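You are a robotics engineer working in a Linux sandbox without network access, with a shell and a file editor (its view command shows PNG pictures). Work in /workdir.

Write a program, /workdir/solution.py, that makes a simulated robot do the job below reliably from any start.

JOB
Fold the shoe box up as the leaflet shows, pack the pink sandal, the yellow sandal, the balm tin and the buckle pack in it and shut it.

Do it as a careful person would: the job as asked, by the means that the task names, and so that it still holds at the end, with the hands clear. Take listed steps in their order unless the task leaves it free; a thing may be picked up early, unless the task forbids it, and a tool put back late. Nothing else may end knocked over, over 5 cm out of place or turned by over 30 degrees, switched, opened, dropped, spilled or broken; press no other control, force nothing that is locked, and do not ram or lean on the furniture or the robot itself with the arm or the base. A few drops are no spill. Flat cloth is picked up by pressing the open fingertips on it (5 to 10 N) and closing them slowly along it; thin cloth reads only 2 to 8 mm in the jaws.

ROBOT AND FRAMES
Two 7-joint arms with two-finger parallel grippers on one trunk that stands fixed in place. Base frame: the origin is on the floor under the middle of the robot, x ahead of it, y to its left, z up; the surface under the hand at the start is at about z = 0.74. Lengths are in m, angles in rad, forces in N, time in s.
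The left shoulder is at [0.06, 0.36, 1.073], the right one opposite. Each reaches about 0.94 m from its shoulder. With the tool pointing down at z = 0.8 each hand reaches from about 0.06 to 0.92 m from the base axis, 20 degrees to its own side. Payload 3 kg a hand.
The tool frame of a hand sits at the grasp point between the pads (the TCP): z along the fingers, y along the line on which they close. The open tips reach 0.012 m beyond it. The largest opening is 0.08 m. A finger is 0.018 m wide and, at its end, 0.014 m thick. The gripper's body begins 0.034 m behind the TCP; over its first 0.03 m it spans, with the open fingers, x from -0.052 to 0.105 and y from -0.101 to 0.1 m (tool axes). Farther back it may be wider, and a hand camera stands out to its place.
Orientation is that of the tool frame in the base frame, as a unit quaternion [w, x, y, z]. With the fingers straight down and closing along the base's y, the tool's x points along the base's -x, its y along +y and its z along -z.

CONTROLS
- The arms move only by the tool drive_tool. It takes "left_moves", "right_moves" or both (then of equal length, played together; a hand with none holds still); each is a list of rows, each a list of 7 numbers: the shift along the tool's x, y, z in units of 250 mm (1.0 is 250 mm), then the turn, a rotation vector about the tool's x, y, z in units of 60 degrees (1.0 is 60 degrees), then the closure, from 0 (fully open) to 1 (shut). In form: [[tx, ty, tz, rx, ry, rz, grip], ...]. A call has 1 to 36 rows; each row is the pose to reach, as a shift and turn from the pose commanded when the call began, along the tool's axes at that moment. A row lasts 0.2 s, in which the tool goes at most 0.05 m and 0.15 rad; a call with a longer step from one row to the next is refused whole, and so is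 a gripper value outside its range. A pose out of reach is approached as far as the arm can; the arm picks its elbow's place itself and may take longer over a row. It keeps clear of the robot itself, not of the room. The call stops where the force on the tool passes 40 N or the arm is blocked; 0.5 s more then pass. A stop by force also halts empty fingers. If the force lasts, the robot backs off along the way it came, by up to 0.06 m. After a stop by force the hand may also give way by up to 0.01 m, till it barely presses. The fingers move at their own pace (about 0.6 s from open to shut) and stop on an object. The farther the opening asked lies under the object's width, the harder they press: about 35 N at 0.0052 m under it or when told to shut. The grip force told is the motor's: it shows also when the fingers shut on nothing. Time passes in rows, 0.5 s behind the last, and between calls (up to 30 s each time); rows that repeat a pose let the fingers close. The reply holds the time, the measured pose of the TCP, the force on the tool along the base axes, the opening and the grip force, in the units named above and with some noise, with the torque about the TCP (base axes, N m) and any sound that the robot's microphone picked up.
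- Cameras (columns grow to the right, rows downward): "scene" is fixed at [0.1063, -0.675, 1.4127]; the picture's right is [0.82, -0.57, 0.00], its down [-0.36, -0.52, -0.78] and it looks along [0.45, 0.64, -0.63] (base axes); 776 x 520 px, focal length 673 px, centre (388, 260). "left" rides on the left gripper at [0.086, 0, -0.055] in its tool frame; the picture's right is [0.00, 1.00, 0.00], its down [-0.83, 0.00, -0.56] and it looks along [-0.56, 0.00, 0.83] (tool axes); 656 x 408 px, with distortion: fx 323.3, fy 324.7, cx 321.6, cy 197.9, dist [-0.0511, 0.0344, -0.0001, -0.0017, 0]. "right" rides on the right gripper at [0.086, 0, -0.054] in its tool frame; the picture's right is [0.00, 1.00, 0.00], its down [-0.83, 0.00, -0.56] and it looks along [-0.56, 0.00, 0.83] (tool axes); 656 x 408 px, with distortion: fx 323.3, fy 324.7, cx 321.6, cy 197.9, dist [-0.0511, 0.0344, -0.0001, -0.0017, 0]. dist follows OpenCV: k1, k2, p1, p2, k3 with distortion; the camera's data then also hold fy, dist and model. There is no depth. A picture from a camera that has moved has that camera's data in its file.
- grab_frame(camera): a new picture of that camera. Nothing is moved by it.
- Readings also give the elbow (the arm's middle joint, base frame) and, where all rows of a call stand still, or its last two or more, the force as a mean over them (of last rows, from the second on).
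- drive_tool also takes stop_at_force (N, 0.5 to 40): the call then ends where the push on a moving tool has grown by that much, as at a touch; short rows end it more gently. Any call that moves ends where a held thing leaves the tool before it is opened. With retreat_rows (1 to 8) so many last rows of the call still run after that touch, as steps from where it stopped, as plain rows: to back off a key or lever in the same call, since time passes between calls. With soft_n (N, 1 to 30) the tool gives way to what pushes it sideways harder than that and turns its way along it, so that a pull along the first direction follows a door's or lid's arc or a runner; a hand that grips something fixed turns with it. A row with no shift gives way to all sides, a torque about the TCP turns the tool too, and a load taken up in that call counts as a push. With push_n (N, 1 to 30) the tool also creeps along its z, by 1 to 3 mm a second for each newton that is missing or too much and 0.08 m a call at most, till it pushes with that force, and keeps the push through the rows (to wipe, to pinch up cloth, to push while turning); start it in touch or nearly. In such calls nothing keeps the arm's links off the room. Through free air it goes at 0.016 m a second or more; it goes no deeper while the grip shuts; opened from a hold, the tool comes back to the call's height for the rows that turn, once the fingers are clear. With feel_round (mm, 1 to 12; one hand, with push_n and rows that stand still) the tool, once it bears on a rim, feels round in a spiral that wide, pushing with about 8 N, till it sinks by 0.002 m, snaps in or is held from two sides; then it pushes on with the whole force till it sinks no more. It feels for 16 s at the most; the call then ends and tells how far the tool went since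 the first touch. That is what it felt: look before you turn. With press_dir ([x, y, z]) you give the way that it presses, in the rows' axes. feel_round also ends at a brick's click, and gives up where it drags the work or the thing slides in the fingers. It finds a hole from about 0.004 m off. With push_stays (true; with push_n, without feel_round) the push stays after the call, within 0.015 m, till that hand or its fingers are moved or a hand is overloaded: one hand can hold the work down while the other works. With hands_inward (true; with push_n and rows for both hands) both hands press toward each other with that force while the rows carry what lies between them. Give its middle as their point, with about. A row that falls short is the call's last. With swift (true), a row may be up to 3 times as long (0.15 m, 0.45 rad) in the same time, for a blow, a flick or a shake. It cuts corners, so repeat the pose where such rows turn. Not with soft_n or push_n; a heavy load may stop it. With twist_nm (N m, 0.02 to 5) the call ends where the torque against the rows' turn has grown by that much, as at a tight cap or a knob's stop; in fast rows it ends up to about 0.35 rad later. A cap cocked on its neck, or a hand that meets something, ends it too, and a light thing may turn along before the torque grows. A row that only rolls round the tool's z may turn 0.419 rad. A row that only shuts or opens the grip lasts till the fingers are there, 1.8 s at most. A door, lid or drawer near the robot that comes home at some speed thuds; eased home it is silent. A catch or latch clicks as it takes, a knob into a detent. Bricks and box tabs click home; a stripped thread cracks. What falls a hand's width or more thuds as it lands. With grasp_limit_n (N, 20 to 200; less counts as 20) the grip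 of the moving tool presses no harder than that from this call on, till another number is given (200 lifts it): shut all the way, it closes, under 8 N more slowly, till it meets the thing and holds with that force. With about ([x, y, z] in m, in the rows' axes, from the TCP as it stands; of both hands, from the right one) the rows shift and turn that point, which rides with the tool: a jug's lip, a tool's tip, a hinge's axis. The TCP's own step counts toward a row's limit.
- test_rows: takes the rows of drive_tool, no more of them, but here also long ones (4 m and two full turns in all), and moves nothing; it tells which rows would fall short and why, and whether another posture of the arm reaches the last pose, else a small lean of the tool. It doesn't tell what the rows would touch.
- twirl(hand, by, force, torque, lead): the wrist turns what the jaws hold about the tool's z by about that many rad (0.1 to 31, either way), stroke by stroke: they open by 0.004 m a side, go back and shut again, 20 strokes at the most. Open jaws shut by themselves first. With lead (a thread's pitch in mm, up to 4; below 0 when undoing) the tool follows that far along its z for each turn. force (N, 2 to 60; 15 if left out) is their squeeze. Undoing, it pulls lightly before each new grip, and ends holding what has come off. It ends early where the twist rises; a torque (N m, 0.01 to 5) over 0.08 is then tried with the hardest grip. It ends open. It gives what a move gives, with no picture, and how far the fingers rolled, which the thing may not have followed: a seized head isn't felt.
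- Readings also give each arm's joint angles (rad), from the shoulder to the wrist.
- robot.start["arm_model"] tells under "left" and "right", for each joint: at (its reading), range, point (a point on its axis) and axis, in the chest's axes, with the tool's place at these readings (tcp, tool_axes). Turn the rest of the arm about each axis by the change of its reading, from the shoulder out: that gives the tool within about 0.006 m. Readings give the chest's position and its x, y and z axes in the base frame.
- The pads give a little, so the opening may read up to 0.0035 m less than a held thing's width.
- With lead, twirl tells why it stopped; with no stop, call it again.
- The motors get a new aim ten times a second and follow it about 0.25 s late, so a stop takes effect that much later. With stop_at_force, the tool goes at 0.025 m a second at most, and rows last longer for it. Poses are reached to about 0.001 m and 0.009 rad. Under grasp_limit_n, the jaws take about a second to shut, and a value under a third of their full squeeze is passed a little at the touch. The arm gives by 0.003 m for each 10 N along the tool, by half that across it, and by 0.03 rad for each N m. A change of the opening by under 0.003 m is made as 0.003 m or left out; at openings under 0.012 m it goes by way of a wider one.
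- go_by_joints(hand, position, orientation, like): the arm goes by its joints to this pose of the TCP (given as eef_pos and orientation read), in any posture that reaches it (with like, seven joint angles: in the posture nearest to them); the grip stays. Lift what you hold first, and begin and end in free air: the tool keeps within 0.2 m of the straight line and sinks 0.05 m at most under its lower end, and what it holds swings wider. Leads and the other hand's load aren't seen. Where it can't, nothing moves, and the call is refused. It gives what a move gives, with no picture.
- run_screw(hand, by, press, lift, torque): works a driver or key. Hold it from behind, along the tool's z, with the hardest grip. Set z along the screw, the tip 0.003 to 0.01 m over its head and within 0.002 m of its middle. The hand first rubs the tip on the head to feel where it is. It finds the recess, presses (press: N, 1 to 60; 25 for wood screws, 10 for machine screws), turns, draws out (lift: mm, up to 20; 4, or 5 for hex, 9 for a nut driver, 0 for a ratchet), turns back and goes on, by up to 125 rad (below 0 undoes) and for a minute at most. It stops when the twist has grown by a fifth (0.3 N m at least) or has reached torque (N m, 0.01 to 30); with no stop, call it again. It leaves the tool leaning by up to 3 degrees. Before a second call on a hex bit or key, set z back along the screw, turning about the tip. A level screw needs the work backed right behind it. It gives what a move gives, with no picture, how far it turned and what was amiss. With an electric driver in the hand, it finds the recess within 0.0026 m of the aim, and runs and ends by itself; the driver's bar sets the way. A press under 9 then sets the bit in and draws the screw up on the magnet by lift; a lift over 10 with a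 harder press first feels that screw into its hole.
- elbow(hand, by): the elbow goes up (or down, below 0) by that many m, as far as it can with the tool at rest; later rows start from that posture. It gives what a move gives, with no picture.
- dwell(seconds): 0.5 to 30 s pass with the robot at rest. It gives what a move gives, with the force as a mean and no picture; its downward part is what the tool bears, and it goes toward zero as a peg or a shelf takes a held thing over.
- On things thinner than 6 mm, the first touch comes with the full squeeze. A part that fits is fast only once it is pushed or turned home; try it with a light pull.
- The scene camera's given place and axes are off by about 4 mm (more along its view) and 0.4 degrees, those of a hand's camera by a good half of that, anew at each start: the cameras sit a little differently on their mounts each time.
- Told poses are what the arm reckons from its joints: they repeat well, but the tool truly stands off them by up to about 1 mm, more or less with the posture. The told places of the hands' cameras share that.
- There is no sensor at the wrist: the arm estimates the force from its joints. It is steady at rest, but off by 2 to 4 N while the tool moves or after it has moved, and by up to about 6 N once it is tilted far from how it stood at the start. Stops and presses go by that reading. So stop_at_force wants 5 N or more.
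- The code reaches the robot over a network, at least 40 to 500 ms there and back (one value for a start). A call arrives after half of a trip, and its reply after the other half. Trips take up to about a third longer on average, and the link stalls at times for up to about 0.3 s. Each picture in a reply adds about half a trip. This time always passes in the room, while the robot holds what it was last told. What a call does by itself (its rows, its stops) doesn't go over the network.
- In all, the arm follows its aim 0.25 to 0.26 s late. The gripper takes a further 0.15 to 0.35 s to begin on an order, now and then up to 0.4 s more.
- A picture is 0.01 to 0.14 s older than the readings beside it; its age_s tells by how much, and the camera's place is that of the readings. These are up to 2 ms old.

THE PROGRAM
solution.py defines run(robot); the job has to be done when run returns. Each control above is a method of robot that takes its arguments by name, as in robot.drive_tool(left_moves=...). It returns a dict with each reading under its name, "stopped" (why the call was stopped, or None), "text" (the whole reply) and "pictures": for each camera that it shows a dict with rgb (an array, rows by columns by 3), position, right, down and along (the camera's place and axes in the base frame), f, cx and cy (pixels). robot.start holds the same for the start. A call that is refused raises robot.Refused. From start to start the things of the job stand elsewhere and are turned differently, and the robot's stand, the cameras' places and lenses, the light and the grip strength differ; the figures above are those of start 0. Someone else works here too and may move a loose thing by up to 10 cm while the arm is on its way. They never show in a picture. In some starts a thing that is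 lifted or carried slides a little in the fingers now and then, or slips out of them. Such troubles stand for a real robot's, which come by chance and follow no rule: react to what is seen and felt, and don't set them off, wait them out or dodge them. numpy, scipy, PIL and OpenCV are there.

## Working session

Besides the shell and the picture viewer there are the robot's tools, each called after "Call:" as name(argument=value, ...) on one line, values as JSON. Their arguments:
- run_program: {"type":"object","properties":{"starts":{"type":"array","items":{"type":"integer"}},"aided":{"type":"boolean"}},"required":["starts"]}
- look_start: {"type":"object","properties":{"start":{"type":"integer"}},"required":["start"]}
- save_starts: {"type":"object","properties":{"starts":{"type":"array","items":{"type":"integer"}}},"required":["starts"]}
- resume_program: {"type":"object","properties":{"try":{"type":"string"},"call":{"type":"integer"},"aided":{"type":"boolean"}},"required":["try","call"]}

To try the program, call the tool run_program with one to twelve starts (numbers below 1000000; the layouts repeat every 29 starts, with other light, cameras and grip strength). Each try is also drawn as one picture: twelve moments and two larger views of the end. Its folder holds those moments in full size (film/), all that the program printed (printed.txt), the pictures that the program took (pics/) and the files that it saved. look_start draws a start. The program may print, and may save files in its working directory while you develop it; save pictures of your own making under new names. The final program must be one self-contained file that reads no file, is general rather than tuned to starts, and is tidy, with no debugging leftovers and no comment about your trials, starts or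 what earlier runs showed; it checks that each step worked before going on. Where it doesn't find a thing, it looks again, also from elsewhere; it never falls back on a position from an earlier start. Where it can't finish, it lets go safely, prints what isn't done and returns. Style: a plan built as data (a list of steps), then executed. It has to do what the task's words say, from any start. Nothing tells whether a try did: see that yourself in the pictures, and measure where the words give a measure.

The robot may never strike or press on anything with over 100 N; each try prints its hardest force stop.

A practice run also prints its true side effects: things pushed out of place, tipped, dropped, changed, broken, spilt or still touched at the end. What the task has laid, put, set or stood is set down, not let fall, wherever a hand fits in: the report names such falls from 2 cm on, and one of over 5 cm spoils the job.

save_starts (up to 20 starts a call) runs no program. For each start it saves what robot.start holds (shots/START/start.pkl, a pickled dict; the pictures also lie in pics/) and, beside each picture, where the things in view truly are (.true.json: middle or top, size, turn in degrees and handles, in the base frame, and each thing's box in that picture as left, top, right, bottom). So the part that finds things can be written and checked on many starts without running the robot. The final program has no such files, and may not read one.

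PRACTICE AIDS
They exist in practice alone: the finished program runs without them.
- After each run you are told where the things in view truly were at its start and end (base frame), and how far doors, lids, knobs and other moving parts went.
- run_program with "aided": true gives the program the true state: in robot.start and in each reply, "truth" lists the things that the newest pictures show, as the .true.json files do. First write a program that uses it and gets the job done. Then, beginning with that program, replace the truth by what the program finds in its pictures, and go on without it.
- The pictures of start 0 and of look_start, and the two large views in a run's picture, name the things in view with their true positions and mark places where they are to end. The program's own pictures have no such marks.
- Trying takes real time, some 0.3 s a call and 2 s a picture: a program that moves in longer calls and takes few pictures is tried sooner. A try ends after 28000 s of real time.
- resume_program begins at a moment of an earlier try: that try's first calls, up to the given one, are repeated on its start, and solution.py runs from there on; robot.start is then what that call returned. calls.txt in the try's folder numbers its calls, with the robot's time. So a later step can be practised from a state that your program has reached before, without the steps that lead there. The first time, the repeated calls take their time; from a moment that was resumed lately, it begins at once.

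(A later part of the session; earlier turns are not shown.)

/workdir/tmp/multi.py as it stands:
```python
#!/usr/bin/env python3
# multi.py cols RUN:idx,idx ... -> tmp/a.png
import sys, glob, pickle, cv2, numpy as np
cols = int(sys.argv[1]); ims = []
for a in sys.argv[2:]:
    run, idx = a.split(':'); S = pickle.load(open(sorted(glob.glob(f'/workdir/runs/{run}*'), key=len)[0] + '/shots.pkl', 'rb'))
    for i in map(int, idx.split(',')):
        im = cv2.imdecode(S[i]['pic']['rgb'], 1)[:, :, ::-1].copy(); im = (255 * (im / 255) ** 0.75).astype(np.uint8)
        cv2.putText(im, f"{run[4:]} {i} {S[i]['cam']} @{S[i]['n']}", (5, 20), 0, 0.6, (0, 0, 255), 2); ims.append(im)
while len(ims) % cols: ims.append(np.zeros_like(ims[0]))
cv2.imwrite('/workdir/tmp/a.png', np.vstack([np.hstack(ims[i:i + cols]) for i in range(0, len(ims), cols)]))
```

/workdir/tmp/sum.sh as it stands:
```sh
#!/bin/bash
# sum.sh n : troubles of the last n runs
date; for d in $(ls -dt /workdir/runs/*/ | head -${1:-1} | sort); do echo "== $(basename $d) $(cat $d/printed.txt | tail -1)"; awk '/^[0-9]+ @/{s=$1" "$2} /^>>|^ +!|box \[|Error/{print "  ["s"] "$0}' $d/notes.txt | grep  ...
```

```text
truly, at the start (base frame, m): shoe box middle [0.667, 0.134, 0.741], turned 167.0 degrees; pink sandal middle [0.505, 0.386, 0.76], turned -158.0 degrees; shoe box inside top [0.666, 0.132, 0.743], turned 167.0 degrees; yellow sandal middle [0.644, -0.375, 0.76], turned -31.0 degrees; balm tin middle [0.67, 0.388, 0.75], turned 43.0 degrees; buckle pack middle [0.773, -0.283, 0.751], turned 179.0 degrees; shoe box lid flap middle [0.6, -0.163, 0.741], turned to 0.0 degrees (shut 90.0, open 0.0); shoe box left lid wing middle [0.738, -0.098, 0.741], turned to 0.0 degrees (shut 90.0, open 0.0); shoe box lid middle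 [0.621, -0.068, 0.741], turned to 0.0 degrees (shut 90.0, open 0.0); shoe box right front ear middle [0.563, 0.267, 0.741], turned to -0.0 degrees (shut 90.0, open 0.0); shoe box inner wall middle [0.702, 0.291, 0.741], turned to -0.0 degrees (shut 90.0, open 0.0); shoe box wall top middle [0.696, 0.265, 0.741], turned to -0.0 degrees (shut 90.0, open 0.0); shoe box front wall middle [0.69, 0.237, 0.741], turned to -0.0 degrees (shut 90.0, open 0.0); shoe box right side middle [0.539, 0.163, 0.741], turned to 0.0 degrees (shut 90.0, open 0.0); shoe box right lid wing middle [0.502, -0.045, 0.741], turned to 0.0 degrees (shut 90.0, open 0.0); shoe box left front ear middle [0.818, 0.21, 0.741], turned to -0.0 degrees (shut 90.0, open 0.0)
truly, at the end (base frame, m): shoe box wall top middle [0.641, 0.15, 0.791], turned to 80.4 degrees (shut 90.0, open 0.0); shoe box front wall middle [0.641, 0.153, 0.766], turned to 89.5 degrees (shut 90.0, open 0.0); shoe box inner wall middle [0.641, 0.146, 0.768], turned to 98.7 degrees (shut 90.0, open 0.0); shoe box lid middle [0.64, 0.064, 0.787], turned to 94.8 degrees (shut 90.0, open 0.0); shoe box left lid wing middle [0.739, 0.065, 0.768], turned to 98.6 degrees (shut 90.0, open 0.0); shoe box right lid wing middle [0.54, 0.068, 0.768], turned to 96.2 degrees (shut 90.0, open 0.0); shoe box left side middle [0.746, 0.07, 0.766], turned to 90.1 degrees (shut 90.0, open 0.0); shoe box right side middle [0.534, 0.073, 0.766], turned to 91.3 degrees (shut 90.0, open 0.0); shoe box back wall middle [0.639, -0.011, 0.766], turned to 87.6 degrees (shut 90.0, open 0.0); box leaflet middle [0.98, -0.059, 0.873], turned -87.0 degrees
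truly, parts that move: shoe box lid flap turns from 90 (shut) to 0 (open) degrees: 0 at the start, 0 to 108.4 on the way, 84.9 at the end; shoe box left lid wing turns from 90 (shut) to 0 (open) degrees: 0 at the start, 0 to 165.8 on the way, 98.6 at the end; shoe box lid turns from 90 (shut) to 0 (open) degrees: 0 at the start, -0.4 to 94.8 on the way, 94.8 at the end; shoe box right front ear turns from 90 (shut) to 0 (open) degrees: -0 at the start, -53.5 to 143.3 on the way, 89.6 at the end; shoe box inner wall turns from 90 (shut) to 0 (open) degrees: -0 at the start, -0 to 111.6 on the way, 98.7 at the end; shoe box wall top turns from 90 (shut) to 0 (open) degrees: -0 at the start, -0.1 to 98.6 on the way, 80.4 at the end; shoe box front wall turns from 90 (shut) to 0 (open) degrees: -0 at the start, -0 to 90.6 on the way, 89.5 at the end; shoe box right side turns from 90 (shut) to 0 (open) degrees: 0 at the start, 0 to 155 on the way, 91.3 at the end
END in step 26, 0 troubles, 1481s real

start 43: the program ran to its end; ended at 1166 s after 591 calls; force stops 3, the hardest at 40 N; side effects: none; picture: runs/089_start43/film.png
truly, at the start (base frame, m): shoe box middle [0.501, 0.037, 0.741], turned 156.0 degrees; pink sandal middle [0.548, 0.347, 0.76], turned 67.0 degrees; shoe box inside top [0.5, 0.035, 0.743], turned 156.0 degrees; yellow sandal middle [0.532, -0.386, 0.76], turned -162.0 degrees; balm tin middle [0.84, 0.193, 0.75], turned 14.0 degrees; buckle pack middle [0.602, -0.239, 0.751], turned 97.0 degrees; shoe box left lid wing middle [0.528, -0.204, 0.741], turned to 0.0 degrees (shut 90.0, open 0.0); shoe box inner wall middle [0.565, 0.185, 0.741], turned to -0.0 degrees (shut 90.0, open 0.0); shoe box left back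 ear middle [0.579, -0.112, 0.741], turned to 0.0 degrees (shut 90.0, open 0.0); shoe box wall top middle [0.554, 0.16, 0.741], turned to -0.0 degrees (shut 90.0, open 0.0); shoe box lid middle [0.418, -0.153, 0.741], turned to -0.0 degrees (shut 90.0, open 0.0); shoe box lid flap middle [0.38, -0.242, 0.741], turned to 0.0 degrees (shut 90.0, open 0.0); shoe box front wall middle [0.543, 0.134, 0.741], turned to -0.0 degrees (shut 90.0, open 0.0); shoe box right front ear middle [0.423, 0.188, 0.741], turned to -0.0 degrees (shut 90.0, open 0.0); shoe box back wall middle [0.458, -0.061, 0.741], turned to -0.0 degrees (shut 90.0, open 0.0); box leaflet middle [0.86, -0.155, 0.873], turned -90.0 degrees
truly, at the end (base frame, m): shoe box inside top [0.561, 0.075, 0.743], turned 179.0 degrees; shoe box wall top middle [0.563, 0.155, 0.791], turned to 80.6 degrees (shut 90.0, open 0.0); shoe box front wall middle [0.563, 0.159, 0.766], turned to 89.5 degrees (shut 90.0, open 0.0); shoe box inner wall middle [0.563, 0.151, 0.768], turned to 98.5 degrees (shut 90.0, open 0.0); shoe box lid flap middle [0.563, 0.147, 0.764], turned to 84.8 degrees (shut 90.0, open 0.0); shoe box lid middle [0.561, 0.07, 0.787], turned to 94.8 degrees (shut 90.0, open 0.0); shoe box left lid wing middle [0.66, 0.069, 0.768], turned to 98.8 degrees (shut 90.0, open 0.0); shoe box left side middle [0.667, 0.074, 0.766], turned to 90.0 degrees (shut 90.0, open 0.0); shoe box right lid wing middle [0.461, 0.075, 0.768], turned to 97.6 degrees (shut 90.0, open 0.0); shoe box right side middle [0.455, 0.08, 0.766], turned to 91.5 degrees (shut 90.0, open 0.0); shoe box back wall middle [0.559, -0.006, 0.766], turned to 87.6 degrees (shut 90.0, open 0.0); box leaflet middle [0.86, -0.155, 0.873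], turned -90.0 degrees
truly, parts that move: shoe box left lid wing turns from 90 (shut) to 0 (open) degrees: 0 at the start, 0 to 166.5 on the way, 98.8 at the end; shoe box inner wall turns from 90 (shut) to 0 (open) degrees: -0 at the start, -0 to 110.1 on the way, 98.5 at the end; shoe box left back ear turns from 90 (shut) to 0 (open) degrees: 0 at the start, -48.8 to 150.4 on the way, 89.4 at the end; shoe box wall top turns from 90 (shut) to 0 (open) degrees: -0 at the start, -0.1 to 97.9 on the way, 80.6 at the end; shoe box lid turns from 90 (shut) to 0 (open) degrees: -0 at the start, -0.1 to 94.8 on the way, 94.8 at the end; shoe box lid flap turns from 90 (shut) to 0 (open) degrees: 0 at the start, 0 to 105.4 on the way, 84.8 at the end; shoe box front wall turns from 90 (shut) to 0 (open) degrees: -0 at the start, -0 to 90.5 on the way, 89.5 at the end; shoe box right front ear turns from 90 (shut) to 0 (open) degrees: -0 at the start, -68.8 to 139.3 on the way, 89.6 at the end
END in step 26, 0 troubles, 1410s real

start 45: the program ran to its end; ended at 1193 s after 567 calls; force stops 0; side effects: none; picture: runs/089_start45/film.png
truly, at the start (base frame, m): shoe box middle [0.522, 0.097, 0.741], turned -175.0 degrees; pink sandal middle [0.419, 0.385, 0.76], turned 167.0 degrees; shoe box inside top [0.522, 0.096, 0.743], turned -175.0 degrees; yellow sandal middle [0.414, -0.405, 0.76], turned -136.0 degrees; balm tin middle [0.75, 0.258, 0.75], turned -134.0 degrees; buckle pack middle [0.554, -0.323, 0.751], turned -135.0 degrees; shoe box lid flap middle [0.548, -0.206, 0.741], turned to 0.0 degrees (shut 90.0, open 0.0); shoe box front wall middle [0.513, 0.203, 0.741], turned to -0.0 degrees (shut 90.0, open 0.0);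 shoe box wall top middle [0.511, 0.231, 0.741], turned to -0.0 degrees (shut 90.0, open 0.0); shoe box inner wall middle [0.509, 0.258, 0.741], turned to -0.0 degrees (shut 90.0, open 0.0); shoe box lid middle [0.54, -0.109, 0.741], turned to 0.0 degrees (shut 90.0, open 0.0); shoe box right front ear middle [0.383, 0.193, 0.741], turned to -0.0 degrees (shut 90.0, open 0.0); shoe box left lid wing middle [0.66, -0.102, 0.741], turned to 0.0 degrees (shut 90.0, open 0.0); shoe box left front ear middle [0.644, 0.215, 0.741], turned to -0.0 degrees (shut 90.0, open 0.0); shoe box right side middle [0.392, 0.086, 0.741], turned to 0.0 degrees (shut 90.0, open 0.0); shoe box right lid wing middle [0.42, -0.123, 0.741], turned to 0.0 degrees (shut 90.0, open 0.0)
truly, at the end (base frame, m): shoe box wall top middle [0.527, 0.152, 0.791], turned to 80.6 degrees (shut 90.0, open 0.0); shoe box front wall middle [0.527, 0.155, 0.766], turned to 89.5 degrees (shut 90.0, open 0.0); shoe box inner wall middle [0.527, 0.148, 0.768], turned to 98.5 degrees (shut 90.0, open 0.0); shoe box lid flap middle [0.527, 0.143, 0.766], turned to 85.5 degrees (shut 90.0, open 0.0); shoe box lid middle [0.529, 0.066, 0.788], turned to 94.2 degrees (shut 90.0, open 0.0); shoe box left lid wing middle [0.628, 0.071, 0.769], turned to 97.8 degrees (shut 90.0, open 0.0); shoe box right lid wing middle [0.429, 0.066, 0.769], turned to 96.8 degrees (shut 90.0, open 0.0); shoe box left side middle [0.635, 0.076, 0.766], turned to 89.9 degrees (shut 90.0, open 0.0); shoe box right side middle [0.423, 0.07, 0.766], turned to 91.4 degrees (shut 90.0, open 0.0); shoe box back wall middle [0.531, -0.009, 0.766], turned to 87.6 degrees (shut 90.0, open 0.0); box leaflet middle [0.835, -0.062, 0.873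], turned -88.0 degrees
truly, parts that move: shoe box lid flap turns from 90 (shut) to 0 (open) degrees: 0 at the start, 0 to 101.1 on the way, 85.5 at the end; shoe box front wall turns from 90 (shut) to 0 (open) degrees: -0 at the start, -1.2 to 90.5 on the way, 89.5 at the end; shoe box wall top turns from 90 (shut) to 0 (open) degrees: -0 at the start, -0.1 to 98.1 on the way, 80.6 at the end; shoe box inner wall turns from 90 (shut) to 0 (open) degrees: -0 at the start, -0 to 110.7 on the way, 98.5 at the end; shoe box lid turns from 90 (shut) to 0 (open) degrees: 0 at the start, -0.4 to 94.2 on the way, 94.2 at the end; shoe box right front ear turns from 90 (shut) to 0 (open) degrees: -0 at the start, -69.9 to 138.8 on the way, 89.6 at the end; shoe box left lid wing turns from 90 (shut) to 0 (open) degrees: 0 at the start, 0 to 165.2 on the way, 97.8 at the end; shoe box left front ear turns from 90 (shut) to 0 (open) degrees: -0 at the start, -38.9 to 141.4 on the way, 89.6 at the end
END in step 26, 1 troubles, 1435s real

start 46: the program ran to its end; ended at 1150 s after 582 calls; force stops 1, the hardest at 40 N; side effects: none; picture: runs/089_start46/film.png
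truly, at the start (base frame, m): shoe box middle [0.469, 0.123, 0.741], turned -171.0 degrees; pink sandal middle [0.383, 0.381, 0.76], turned -36.0 degrees; shoe box inside top [0.469, 0.121, 0.743], turned -171.0 degrees; yellow sandal middle [0.474, -0.382, 0.76], turned 139.0 degrees; balm tin middle [0.674, 0.36, 0.75], turned 174.0 degrees; buckle pack middle [0.422, -0.237, 0.751], turned -165.0 degrees; shoe box lid flap middle [0.514, -0.178, 0.741], turned to 0.0 degrees (shut 90.0, open 0.0); shoe box left front ear middle [0.582, 0.249, 0.741], turned to -0.0 degrees (shut 90.0, open 0.0); shoe box inner wall middle [0.445, 0.283, 0.741], turned to -0.0 degrees (shut 90.0, open 0.0); shoe box wall top middle [0.449, 0.256, 0.741], turned to -0.0 degrees (shut 90.0, open 0.0); shoe box front wall middle [0.453, 0.228, 0.741], turned to -0.0 degrees (shut 90.0, open 0.0); shoe box lid middle [0.5, -0.082, 0.741], turned to 0.0 degrees (shut 90.0, open 0.0); shoe box left lid wing middle [0.62, -0.067, 0.741], turned to 0.0 degrees (shut 90.0, open 0.0); shoe box left side middle [0.599, 0.142, 0.741], turned to 0.0 degrees (shut 90.0, open 0.0); shoe box right lid wing middle [0.381, -0.103, 0.741], turned to 0.0 degrees (shut 90.0, open 0.0); shoe box back wall middle [0.485, 0.018, 0.741], turned to -0.0 degrees (shut 90.0, open 0.0)
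truly, at the end (base frame, m): shoe box middle [0.447, 0.072, 0.741], turned 179.0 degrees; shoe box inside top [0.447, 0.071, 0.743], turned 179.0 degrees; shoe box wall top middle [0.449, 0.151, 0.791], turned to 80.5 degrees (shut 90.0, open 0.0); shoe box front wall middle [0.449, 0.154, 0.766], turned to 89.5 degrees (shut 90.0, open 0.0); shoe box inner wall middle [0.449, 0.147, 0.768], turned to 98.5 degrees (shut 90.0, open 0.0); shoe box lid flap middle [0.449, 0.143, 0.767], turned to 86.2 degrees (shut 90.0, open 0.0); shoe box lid middle [0.447, 0.065, 0.789], turned to 93.5 degrees (shut 90.0, open 0.0); shoe box left lid wing middle [0.546, 0.066, 0.77], turned to 97.8 degrees (shut 90.0, open 0.0); shoe box right lid wing middle [0.348, 0.071, 0.77], turned to 98.6 degrees (shut 90.0, open 0.0); shoe box left side middle [0.553, 0.07, 0.766], turned to 89.9 degrees (shut 90.0, open 0.0); shoe box right side middle [0.341, 0.075, 0.766], turned to 90.7 degrees (shut 90.0, open 0.0); shoe box back wall middle [0.445, -0.01, 0.766], turned to 87.5 degrees (shut 90.0, open 0.0); box leaflet middle [0.755, 0.003, 0.873], turned -85.0 degrees; air vent middle [0.353, -0.565, 0.776], turned -90.0 degrees; air vent middle [0.319, -0.565, 0.776], turned -90.0 degrees
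truly, parts that move: shoe box lid flap turns from 90 (shut) to 0 (open) degrees: 0 at the start, 0 to 104.1 on the way, 86.2 at the end; shoe box left front ear turns from 90 (shut) to 0 (open) degrees: -0 at the start, -48.5 to 139.7 on the way, 89.6 at the end; shoe box inner wall turns from 90 (shut) to 0 (open) degrees: -0 at the start, -0 to 109.8 on the way, 98.5 at the end; shoe box wall top turns from 90 (shut) to 0 (open) degrees: -0 at the start, -0.1 to 97.8 on the way, 80.5 at the end; shoe box front wall turns from 90 (shut) to 0 (open) degrees: -0 at the start, -0 to 90.5 on the way, 89.5 at the end; shoe box lid turns from 90 (shut) to 0 (open) degrees: 0 at the start, -0.1 to 93.5 on the way, 93.5 at the end; shoe box left lid wing turns from 90 (shut) to 0 (open) degrees: 0 at the start, 0 to 164.7 on the way, 97.8 at the end; shoe box left side turns from 90 (shut) to 0 (open) degrees: 0 at the start, 0 to 153.6 on the way, 89.9 at the end
END in step 26, 1 troubles, 1406s real

start 47: the program ran to its end; ended at 1091 s after 569 calls; force stops 0; side effects: none; picture: runs/089_start47/film.png
truly, at the start (base frame, m): shoe box middle [0.464, 0.09, 0.741], turned 161.0 degrees; pink sandal middle [0.437, 0.388, 0.76], turned 169.0 degrees; shoe box inside top [0.463, 0.088, 0.743], turned 161.0 degrees; yellow sandal middle [0.514, -0.377, 0.76], turned -60.0 degrees; balm tin middle [0.66, 0.35, 0.75], turned -106.0 degrees; buckle pack middle [0.394, -0.322, 0.751], turned -146.0 degrees; shoe box inner wall middle [0.518, 0.242, 0.741], turned to -0.0 degrees (shut 90.0, open 0.0); shoe box wall top middle [0.509, 0.216, 0.741], turned to -0.0 degrees (shut 90.0, open 0.0); shoe box left front ear middle [0.623,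 0.147, 0.741], turned to -0.0 degrees (shut 90.0, open 0.0); shoe box front wall middle [0.499, 0.19, 0.741], turned to -0.0 degrees (shut 90.0, open 0.0); shoe box left lid wing middle [0.508, -0.149, 0.741], turned to 0.0 degrees (shut 90.0, open 0.0); shoe box left back ear middle [0.552, -0.054, 0.741], turned to 0.0 degrees (shut 90.0, open 0.0); box leaflet middle [0.786, -0.05, 0.873], turned -97.0 degrees; shoe box lid flap middle [0.363, -0.197, 0.741], turned to 0.0 degrees (shut 90.0, open 0.0); shoe box lid middle [0.395, -0.106, 0.741], turned to 0.0 degrees (shut 90.0, open 0.0); shoe box right front ear middle [0.376, 0.234, 0.741], turned to -0.0 degrees (shut 90.0, open 0.0)
truly, at the end (base frame, m): shoe box inside top [0.487, 0.072, 0.743], turned 176.0 degrees; shoe box wall top middle [0.493, 0.152, 0.791], turned to 81.3 degrees (shut 90.0, open 0.0); shoe box front wall middle [0.493, 0.155, 0.766], turned to 89.5 degrees (shut 90.0, open 0.0); shoe box inner wall middle [0.493, 0.148, 0.767], turned to 97.8 degrees (shut 90.0, open 0.0); shoe box lid flap middle [0.492, 0.144, 0.766], turned to 85.6 degrees (shut 90.0, open 0.0); shoe box lid middle [0.487, 0.067, 0.788], turned to 94.1 degrees (shut 90.0, open 0.0); shoe box left lid wing middle [0.586, 0.062, 0.77], turned to 98.6 degrees (shut 90.0, open 0.0); shoe box right lid wing middle [0.388, 0.076, 0.769], turned to 98.2 degrees (shut 90.0, open 0.0); shoe box left side middle [0.593, 0.066, 0.766], turned to 91.4 degrees (shut 90.0, open 0.0); shoe box right side middle [0.382, 0.081, 0.766], turned to 91.5 degrees (shut 90.0, open 0.0); shoe box back wall middle [0.482, -0.009, 0.766], turned to 87.6 degrees (shut 90.0, open 0.0); box leaflet middle [0.786, -0.05, 0.873], turned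 -97.0 degrees; pouring bush middle [0.443, -0.565, 0.779], turned -90.0 degrees; air vent middle [0.403, -0.565, 0.776], turned -90.0 degrees; air vent middle [0.369, -0.565, 0.776], turned -90.0 degrees
truly, parts that move: shoe box inner wall turns from 90 (shut) to 0 (open) degrees: -0 at the start, -0 to 109.8 on the way, 97.8 at the end; shoe box wall top turns from 90 (shut) to 0 (open) degrees: -0 at the start, -0.1 to 98.2 on the way, 81.3 at the end; shoe box left front ear turns from 90 (shut) to 0 (open) degrees: -0 at the start, -54.1 to 141.7 on the way, 89.6 at the end; shoe box front wall turns from 90 (shut) to 0 (open) degrees: -0 at the start, -0 to 90.5 on the way, 89.5 at the end; shoe box left lid wing turns from 90 (shut) to 0 (open) degrees: 0 at the start, 0 to 165.4 on the way, 98.6 at the end; shoe box left back ear turns from 90 (shut) to 0 (open) degrees: 0 at the start, -54.5 to 149.4 on the way, 89.5 at the end; shoe box lid flap turns from 90 (shut) to 0 (open) degrees: 0 at the start, 0 to 111.8 on the way, 85.6 at the end; shoe box lid turns from 90 (shut) to 0 (open) degrees: 0 at the start, -0.2 to 94.1 on the way, 94.1 at the end
END in step 26, 1 troubles, 1353s real

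start 48: the program ran to its end; ended at 1325 s after 611 calls; force stops 1, the hardest at 40 N; side effects: none; picture: runs/089_start48/film.png
truly, at the start (base frame, m): shoe box middle [0.601, 0.018, 0.741], turned -156.0 degrees; pink sandal middle [0.548, 0.383, 0.76], turned -4.0 degrees; shoe box inside top [0.602, 0.016, 0.743], turned -156.0 degrees; yellow sandal middle [0.642, -0.408, 0.76], turned 122.0 degrees; balm tin middle [0.532, 0.25, 0.75], turned -144.0 degrees; buckle pack middle [0.516, -0.287, 0.751], turned -79.0 degrees; shoe box right lid wing middle [0.575, -0.223, 0.741], turned to 0.0 degrees (shut 90.0, open 0.0); shoe box inner wall middle [0.536, 0.166, 0.741], turned to -0.0 degrees (shut 90.0, open 0.0); shoe box wall top middle [0.547, 0.141, 0.741], turned to -0.0 degrees (shut 90.0, open 0.0); shoe box right back ear middle [0.524, -0.132, 0.741], turned to 0.0 degrees (shut 90.0, open 0.0); shoe box front wall middle [0.558, 0.115, 0.741], turned to -0.0 degrees (shut 90.0, open 0.0); shoe box lid middle [0.685, -0.172, 0.741], turned to 0.0 degrees (shut 90.0, open 0.0); shoe box left front ear middle [0.677, 0.169, 0.741], turned to -0.0 degrees (shut 90.0, open 0.0); shoe box lid flap middle [0.723, -0.26, 0.741], turned to 0.0 degrees (shut 90.0, open 0.0); shoe box back wall middle [0.644, -0.079, 0.741], turned to -0.0 degrees (shut 90.0, open 0.0); shoe box right front ear middle [0.438, 0.063, 0.741], turned to -0.0 degrees (shut 90.0, open 0.0)
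truly, at the end (base frame, m): shoe box wall top middle [0.661, 0.157, 0.791], turned to 80.5 degrees (shut 90.0, open 0.0); shoe box front wall middle [0.661, 0.161, 0.766], turned to 89.5 degrees (shut 90.0, open 0.0); shoe box inner wall middle [0.661, 0.154, 0.768], turned to 98.6 degrees (shut 90.0, open 0.0); shoe box lid middle [0.661, 0.072, 0.787], turned to 94.9 degrees (shut 90.0, open 0.0); shoe box left lid wing middle [0.76, 0.074, 0.768], turned to 96.7 degrees (shut 90.0, open 0.0); shoe box right lid wing middle [0.561, 0.074, 0.768], turned to 97.1 degrees (shut 90.0, open 0.0); shoe box left side middle [0.767, 0.079, 0.766], turned to 90.0 degrees (shut 90.0, open 0.0); shoe box right side middle [0.555, 0.079, 0.766], turned to 91.4 degrees (shut 90.0, open 0.0); shoe box back wall middle [0.661, -0.004, 0.766], turned to 87.6 degrees (shut 90.0, open 0.0); box leaflet middle [0.976, -0.125, 0.873], turned -106.0 degrees
truly, parts that move: shoe box right lid wing turns from 90 (shut) to 0 (open) degrees: 0 at the start, 0 to 163.7 on the way, 97.1 at the end; shoe box inner wall turns from 90 (shut) to 0 (open) degrees: -0 at the start, -0 to 109.8 on the way, 98.6 at the end; shoe box wall top turns from 90 (shut) to 0 (open) degrees: -0 at the start, -0.1 to 97.8 on the way, 80.5 at the end; shoe box right back ear turns from 90 (shut) to 0 (open) degrees: 0 at the start, -63.7 to 152.2 on the way, 89.5 at the end; shoe box front wall turns from 90 (shut) to 0 (open) degrees: -0 at the start, -0 to 90.5 on the way, 89.5 at the end; shoe box lid turns from 90 (shut) to 0 (open) degrees: 0 at the start, -0.2 to 94.9 on the way, 94.9 at the end; shoe box left front ear turns from 90 (shut) to 0 (open) degrees: -0 at the start, -28.4 to 141.1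 on the way, 89.6 at the end; shoe box lid flap turns from 90 (shut) to 0 (open) degrees: 0 at the start, 0 to 100.3 on the way, 84.8 at the end
END in step 26, 2 troubles, 1660s real
```

```bash
cd /workdir; tmp/sum.sh 12 175 24 | grep -v -E "peek|box \[|held thing left" | sed 's/: the force on the tool passed its limit at 40 N.*/ 40N/'
```

```text
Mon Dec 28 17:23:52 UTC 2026
== 089_start32 END in step 26, 2 troubles, 1405s real
  [3 @37] >> prise up the near side: the robot refused a move: it found no way there; nothing moved
  [23 @455]    ! 467 part_sandals:1626 stopped in row 6 (left hand) 40N
  [23 @455] >> make room between the sandals: stopped in row 6 (left hand) 40N
  [23 @455]    ! 468 withdraw:947 stopped in row 1 (left hand) 40N
== 089_start36 END in step 26, 0 troubles, 1378s real
== 089_start37 END in step 26, 1 troubles, 1395s real
  [14 @262]    ! 280 bear_on_edge:1106 stopped in row 3 (right hand) 40N
  [21 @434] >> pack the pink sandal: the pink sandal has slipped out of the jaws
== 089_start38 END in step 26, 2 troubles, 1459s real
  [26 @507] >> shut the lid: the lid has sprung open
== 089_start39 FAILED in step 26, 11 troubles, 1499s real
  [8 @169] >> fold the near front ear in: the near front ear has caught on the floor
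  [23 @501]    ! 506 part_sandals:1626 stopped in row 6 (left hand) 40N
  [23 @501] >> make room between the sandals: stopped in row 6 (left hand) 40N
  [23 @501]    ! 507 withdraw:947 stopped in row 1 (left hand) 40N
  [25 @541] >> pack the buckle pack: the buckle pack is not in the jaws
  [25 @541] >> pack the buckle pack: the buckle pack has met something on its way down
  [25 @541] >> pack the buckle pack: the buckle pack is over the box, but not seen lying in it
  [26 @594] >> shut the lid: the lid has sprung open
  [26 @594]    ! 633 shut_lid:1433 stopped in row 16 (right hand) 40N
  [26 @594] >> shut the lid: stopped in row 16 (right hand) 40N
== 089_start40 END in step 26, 0 troubles, 1355s real
== 089_start42 END in step 26, 0 troubles, 1481s real
== 089_start43 END in step 26, 0 troubles, 1410s real
  [2 @49]    ! 58 square_up:1082 stopped in row 20 (right hand) 40N
  [3 @80]    ! 92 bear_on_edge:1106 stopped in row 2 (right hand) 40N
  [3 @80]    ! 97 lift_edge:1130 stopped in row 3 (right hand) 40N
== 089_start45 END in step 26, 1 troubles, 1435s real
  [8 @139] >> fold the near front ear in: the near front ear has caught on the floor
== 089_start46 END in step 26, 1 troubles, 1406s real
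  [14 @278]    ! 297 bear_on_edge:1106 stopped in row 3 (right hand) 40N
  [19 @415] >> fold the flap: the robot refused a move: it found no way there; nothing moved
== 089_start47 END in step 26, 1 troubles, 1353s real
  [3 @64] >> prise up the near side: the robot refused a move: it found no way there; nothing moved
== 089_start48 END in step 26, 2 troubles, 1660s real
  [3 @50]    ! 63 lift_edge:1130 stopped in row 3 (right hand) 40N
  [18 @363] >> prise up the flap: the flap stays flat
  [24 @524] >> pack the balm tin: the balm tin is not in the jaws
```

```bash
cd /workdir; awk '/^21 @/{p=1} p' runs/089_start39/notes.txt | sed -E 's/ RF\[[^]]*\]//; s/: the force on the tool passed its limit at 40 N.*/ 40N/' | grep -v "rest " | cut -c1-190 | head -60; for r in 32 36 37 38 40 42 43 45 46 47 48; do echo "$r $(grep -E "peek.*(parted|over buckle)" runs/089_start$r/notes.txt | sed -E 's/.*(pink\[)/\1/; s/ balm.*//; s/\[([-0-9.]+) +[-0-9. ]*\]/ \1/g' | tr '\n' '|')"; done
```

```text
21 @459 941s pack the pink sandal
   461 look63 d[ 0.3 -0.3] -0.0 err [ 0.5 -1.5] -0.1
   481 peek67 over pink sandal pink[48.1  1.3]
22 @481 984s pack the yellow sandal
   483 look68 d[0.2 0.2] 0.0 err [ 0.7 -1.3] -0.1
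   501 peek72 over yellow sandal pink[48.1  1.3] yell[-46.1  -3.4]
23 @501 1024s make room between the sandals
   503 look73 d[ 0.1 -0.4] -0.1 err [ 0.7 -1.7] -0.2
   ! 506 part_sandals:1626 stopped in row 6 (left hand) 40N
>> make room between the sandals: stopped in row 6 (left hand) 40N
   ! 507 withdraw:947 stopped in row 1 (left hand) 40N
   511 look74 d[1.1 0.6] 0.1 err [-0.1 -1. ] -0.1
   515 peek75 parted pink[61.1  2.9] yell[-60.1  -1.9]
   518 look76 d[0.3 0.1] -0.1 err [ 0.1 -1. ] -0.2
   522 peek77 parted pink[63.1  2.8] yell[-62.1  -1.8]
24 @522 1065s pack the balm tin
   525 look78 d[ 1.2 -0.2] 0.1 err [ 0.3 -1.2] -0.1
   541 peek82 over balm tin pink[63.1  2.8] yell[-63.1  -1.8] balm[  0.8 -34. ]
25 @541 1097s pack the buckle pack
   543 look83 d[0.  0.4] -0.1 err [ 0.4 -0.8] -0.2
>> pack the buckle pack: the buckle pack is not in the jaws
   557 look87 d[0.  0.3] -0.1 err [ 0.4 -0.5] -0.2
>> pack the buckle pack: the buckle pack has met something on its way down
   577 look91 d[ 105.4 -166.2] -18.2 err [ 0.6 -2.3] -0.4 bw=44(3) fbe=91(49)
>> pack the buckle pack: the buckle pack is over the box, but not seen lying in it
   594 peek99 over buckle pack pink[60.7  6. ] yell[-66.5  -0.3] balm[ -3.8 -30.2] buck[ 57.3 -73. ]
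26 @594 1196s shut the lid
   596 look100 d[0.4 0.9] 0.5 err [ 1.  -1.3] 0.1
   600 peek101 pushed at [-0.8 97.3 43.4] F[ 1.3  0.4 -0.2] g59.6 box [-1.4 -0.9] tilt 0 bw=3.3 lid=7.9 fla=None nw=None fw=None
   602 peek102 astride at [-0.8 97.2 43.5] F[ 0.7 -0.6 -1.1] g59.6 box [-1.4 -0.9] tilt 0 bw=3.3 lid=7.9 fla=None nw=None fw=None
   629 look113 d[-0.2 -2.2] -0.6 err [ 1.2 -1.3] -0.5 bw=2 lid=9(8) fla=51(50) nbe=90
>> shut the lid: the lid has sprung open
   632 look115 d[ 0.4 -0.6] -0.2 err [ 1.6 -1.9] -0.7 nbe=94
   ! 633 shut_lid:1433 stopped in row 16 (right hand) 40N
>> shut the lid: stopped in row 16 (right hand) 40N
   637 look116 d[0.  0.1] 0.0 err [ 1.6 -1.8] -0.7 bw=2 lid=-1(8) fla=53(50)
   ! 638 shut_lid:1433 stopped in row 17 (right hand) 40N
>> shut the lid: stopped in row 17 (right hand) 40N
   642 look117 d[-0.  0.] 0.1 err [ 1.6 -1.8] -0.6 bw=1 lid=0(8) fla=85(50)
   ! 643 shut_lid:1433 stopped in row 16 (right hand) 40N
>> shut the lid: stopped in row 16 (right hand) 40N
   647 look118 d[0.3 0.1] 0.1 err [ 1.9 -1.7] -0.5 bw=-7 lid=10(8) fla=90(50)
   ! 648 shut_lid:1433 stopped in row 16 (right hand): the force on the tool passed its limit at 53 N (the readings are from after the stop); the commanded pose is now the m
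>> shut the lid: stopped in row 16 (right hand): the force on the tool passed its limit at 53 N (the readings are from after the stop); the commanded pose is now the measured one
   652 look119 d[-0.4  0.2] -0.0 err [ 1.6 -1.5] -0.5 bw=-1 lid=-3(8) fla=95(50)
   ! 653 shut_lid:1433 stopped in row 16 (right hand): the force on the tool passed its limit at 47 N (the readings are from after the stop); the commanded pose is now the m
>> shut the lid: stopped in row 16 (right hand): the force on the tool passed its limit at 47 N (the readings are from after the stop); the commanded pose is now the measured one
FAILED
32 pink 55. yell -56.|pink 62. yell -61.9|pink 64. yell -62.|pink 65. yell -64.|
36 pink 55.9 yell -53.|pink 60.9 yell -61.|pink 63.9 yell -65.|
37 pink 57. yell -55.|pink 65. yell -62.|pink 66. yell -63.|
38 pink 55. yell -54.|pink 62. yell -60.|pink 63. yell -69.|
40 pink 60. yell -55.|pink 69. yell -60.|pink 70. yell -60.|
42 pink 56.1 yell -55.8|pink 63.1 yell -62.8|pink 66.1 yell -65.8|
43 pink 51.1 yell -57.|pink 59.1 yell -63.|pink 59.1 yell -67.|
45 pink 54.9 yell -54.1|pink 61.9 yell -61.1|pink 63.9 yell -66.1|
46 pink 54. yell -58.|pink 61. yell -64.9|pink 64. yell -64.9|
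47 pink 56.6 yell -54.7|pink 61.7 yell -63.6|pink 65.7 yell -65.7|
48 pink 56. yell -59.|pink 62. yell -67.|pink 66. yell -69.|
```

```bash
cd /workdir; awk '/^[0-9]+ /{n=$1} n>=544 && n<=577 && !/^#    !/' runs/089_start39/log.txt | sed -E 's/ \| q.*//; s/\| l [^|]*//' | cut -c1-200; python3 tmp/multi.py 3 089_start39:84,85,86,88,89,90,91,92,93
```

```text
544 1105s locate:1502 | r [152.3 -329.1 199.1] F[-2.2 -0. 2.1] g80.1
545 pic 84 right
546 1107s pick:1518 | r [151.7 -329.8 119.5] F[-0.5 -0.1 1.2] g80.1
547 pic 85 right
548 1109s pick:1526 | r [151.5 -329.8 38.4] F[0.4 1.1 0.9] g71.9
549 1111s pick:1527 | r [150.6 -329. 19.9] F[0.7 1.4 2.2] g71.9
550 1114s pick:1529 | r [150.6 -329.1 19.7] F[0.6 1.4 2.2] g0.0
# >> pack the buckle pack: the buckle pack is not in the jaws
551 1116s withdraw:949 | r [151.6 -330.9 240.3] F[0.3 2.5 -0.7] g0.0
552 1118s withdraw:953 | r [-0.2 -280.7 242.5] F[0.9 -0.5 -0.1] g80.1
553 1120s lies_in_box:1591 | r [0.5 -279.9 239.7] F[1.4 -0.4 1.7] g80.1
554 1123s lies_in_box:1592 | r [0.5 -280. 239.8] F[1.7 -0.6 1.6] g80.1
555 pic 86 left
556 1126s put_in_box:1599 | r [0.3 -279.6 240. ] F[1.6 -0.4 1. ] g80.1
557 pic 87 left
#    557 look87 d[0.  0.3] -0.1 err [ 0.4 -0.5] -0.2
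558 1131s locate:1502 | r [152. -330.2 199.4] F[0.1 0.4 -0.7] g80.1
559 pic 88 right
560 1134s pick:1518 | r [130.5 -251.5 120.3] F[-0.7 0. 1.2] g79.9
561 pic 89 right
562 1136s pick:1526 | r [131.7 -252.2 38.1] F[-0. -0.1 0.1] g71.9
563 1138s pick:1527 | r [132.2 -251.7 20.5] F[1.8 -0.4 1.2] g71.9
564 1140s pick:1529 | r [132.2 -251.7 20.4] F[1.5 0.2 0.9] g50.8
565 1141s put_in_box:1604 | r [132.2 -251.7 20.4] F[1.3 0.2 0.3] g50.8
566 1149s set_down:1545 | r [1.4 26.8 48.4] F[-1.7 -0.4 11.4] g51.0
567 1150s set_down:1547 | r [1.2 26.7 47.5] F[0.5 0.5 0.7] g51.0
# >> pack the buckle pack: the buckle pack has met something on its way down
568 1154s withdraw:942 | r [133.4 -252.7 41.9] F[-4.7 -1.7 10.7] g51.0
569 1155s withdraw:943 | r [133.5 -251.7 41.2] F[-0.8 0. 2.8] g51.0
570 1156s withdraw:947 | r [132.3 -252.2 41. ] F[-0.3 1.6 1.7] g62.9
571 1157s withdraw:949 | r [134.4 -254.4 239.1] F[-0.8 -0.2 1.2] g62.9
572 1160s withdraw:953 | r [-0.1 -279.1 239.7] F[-0.8 1.4 0.4] g78.1
573 1161s lies_in_box:1591 | r [-0. -279.1 239.6] F[-0.9 1.4 0.3] g78.1
574 1164s lies_in_box:1592 | r [-0.1 -279.5 239.6] F[-0.4 1.8 1.1] g78.1
575 pic 90 left
576 1168s put_in_box:1599 | r [-0. -279. 239.7] F[-0.1 1.5 0.7] g78.1
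577 pic 91 left
#    577 look91 d[ 105.4 -166.2] -18.2 err [ 0.6 -2.3] -0.4 bw=44(3) fbe=91(49)
```

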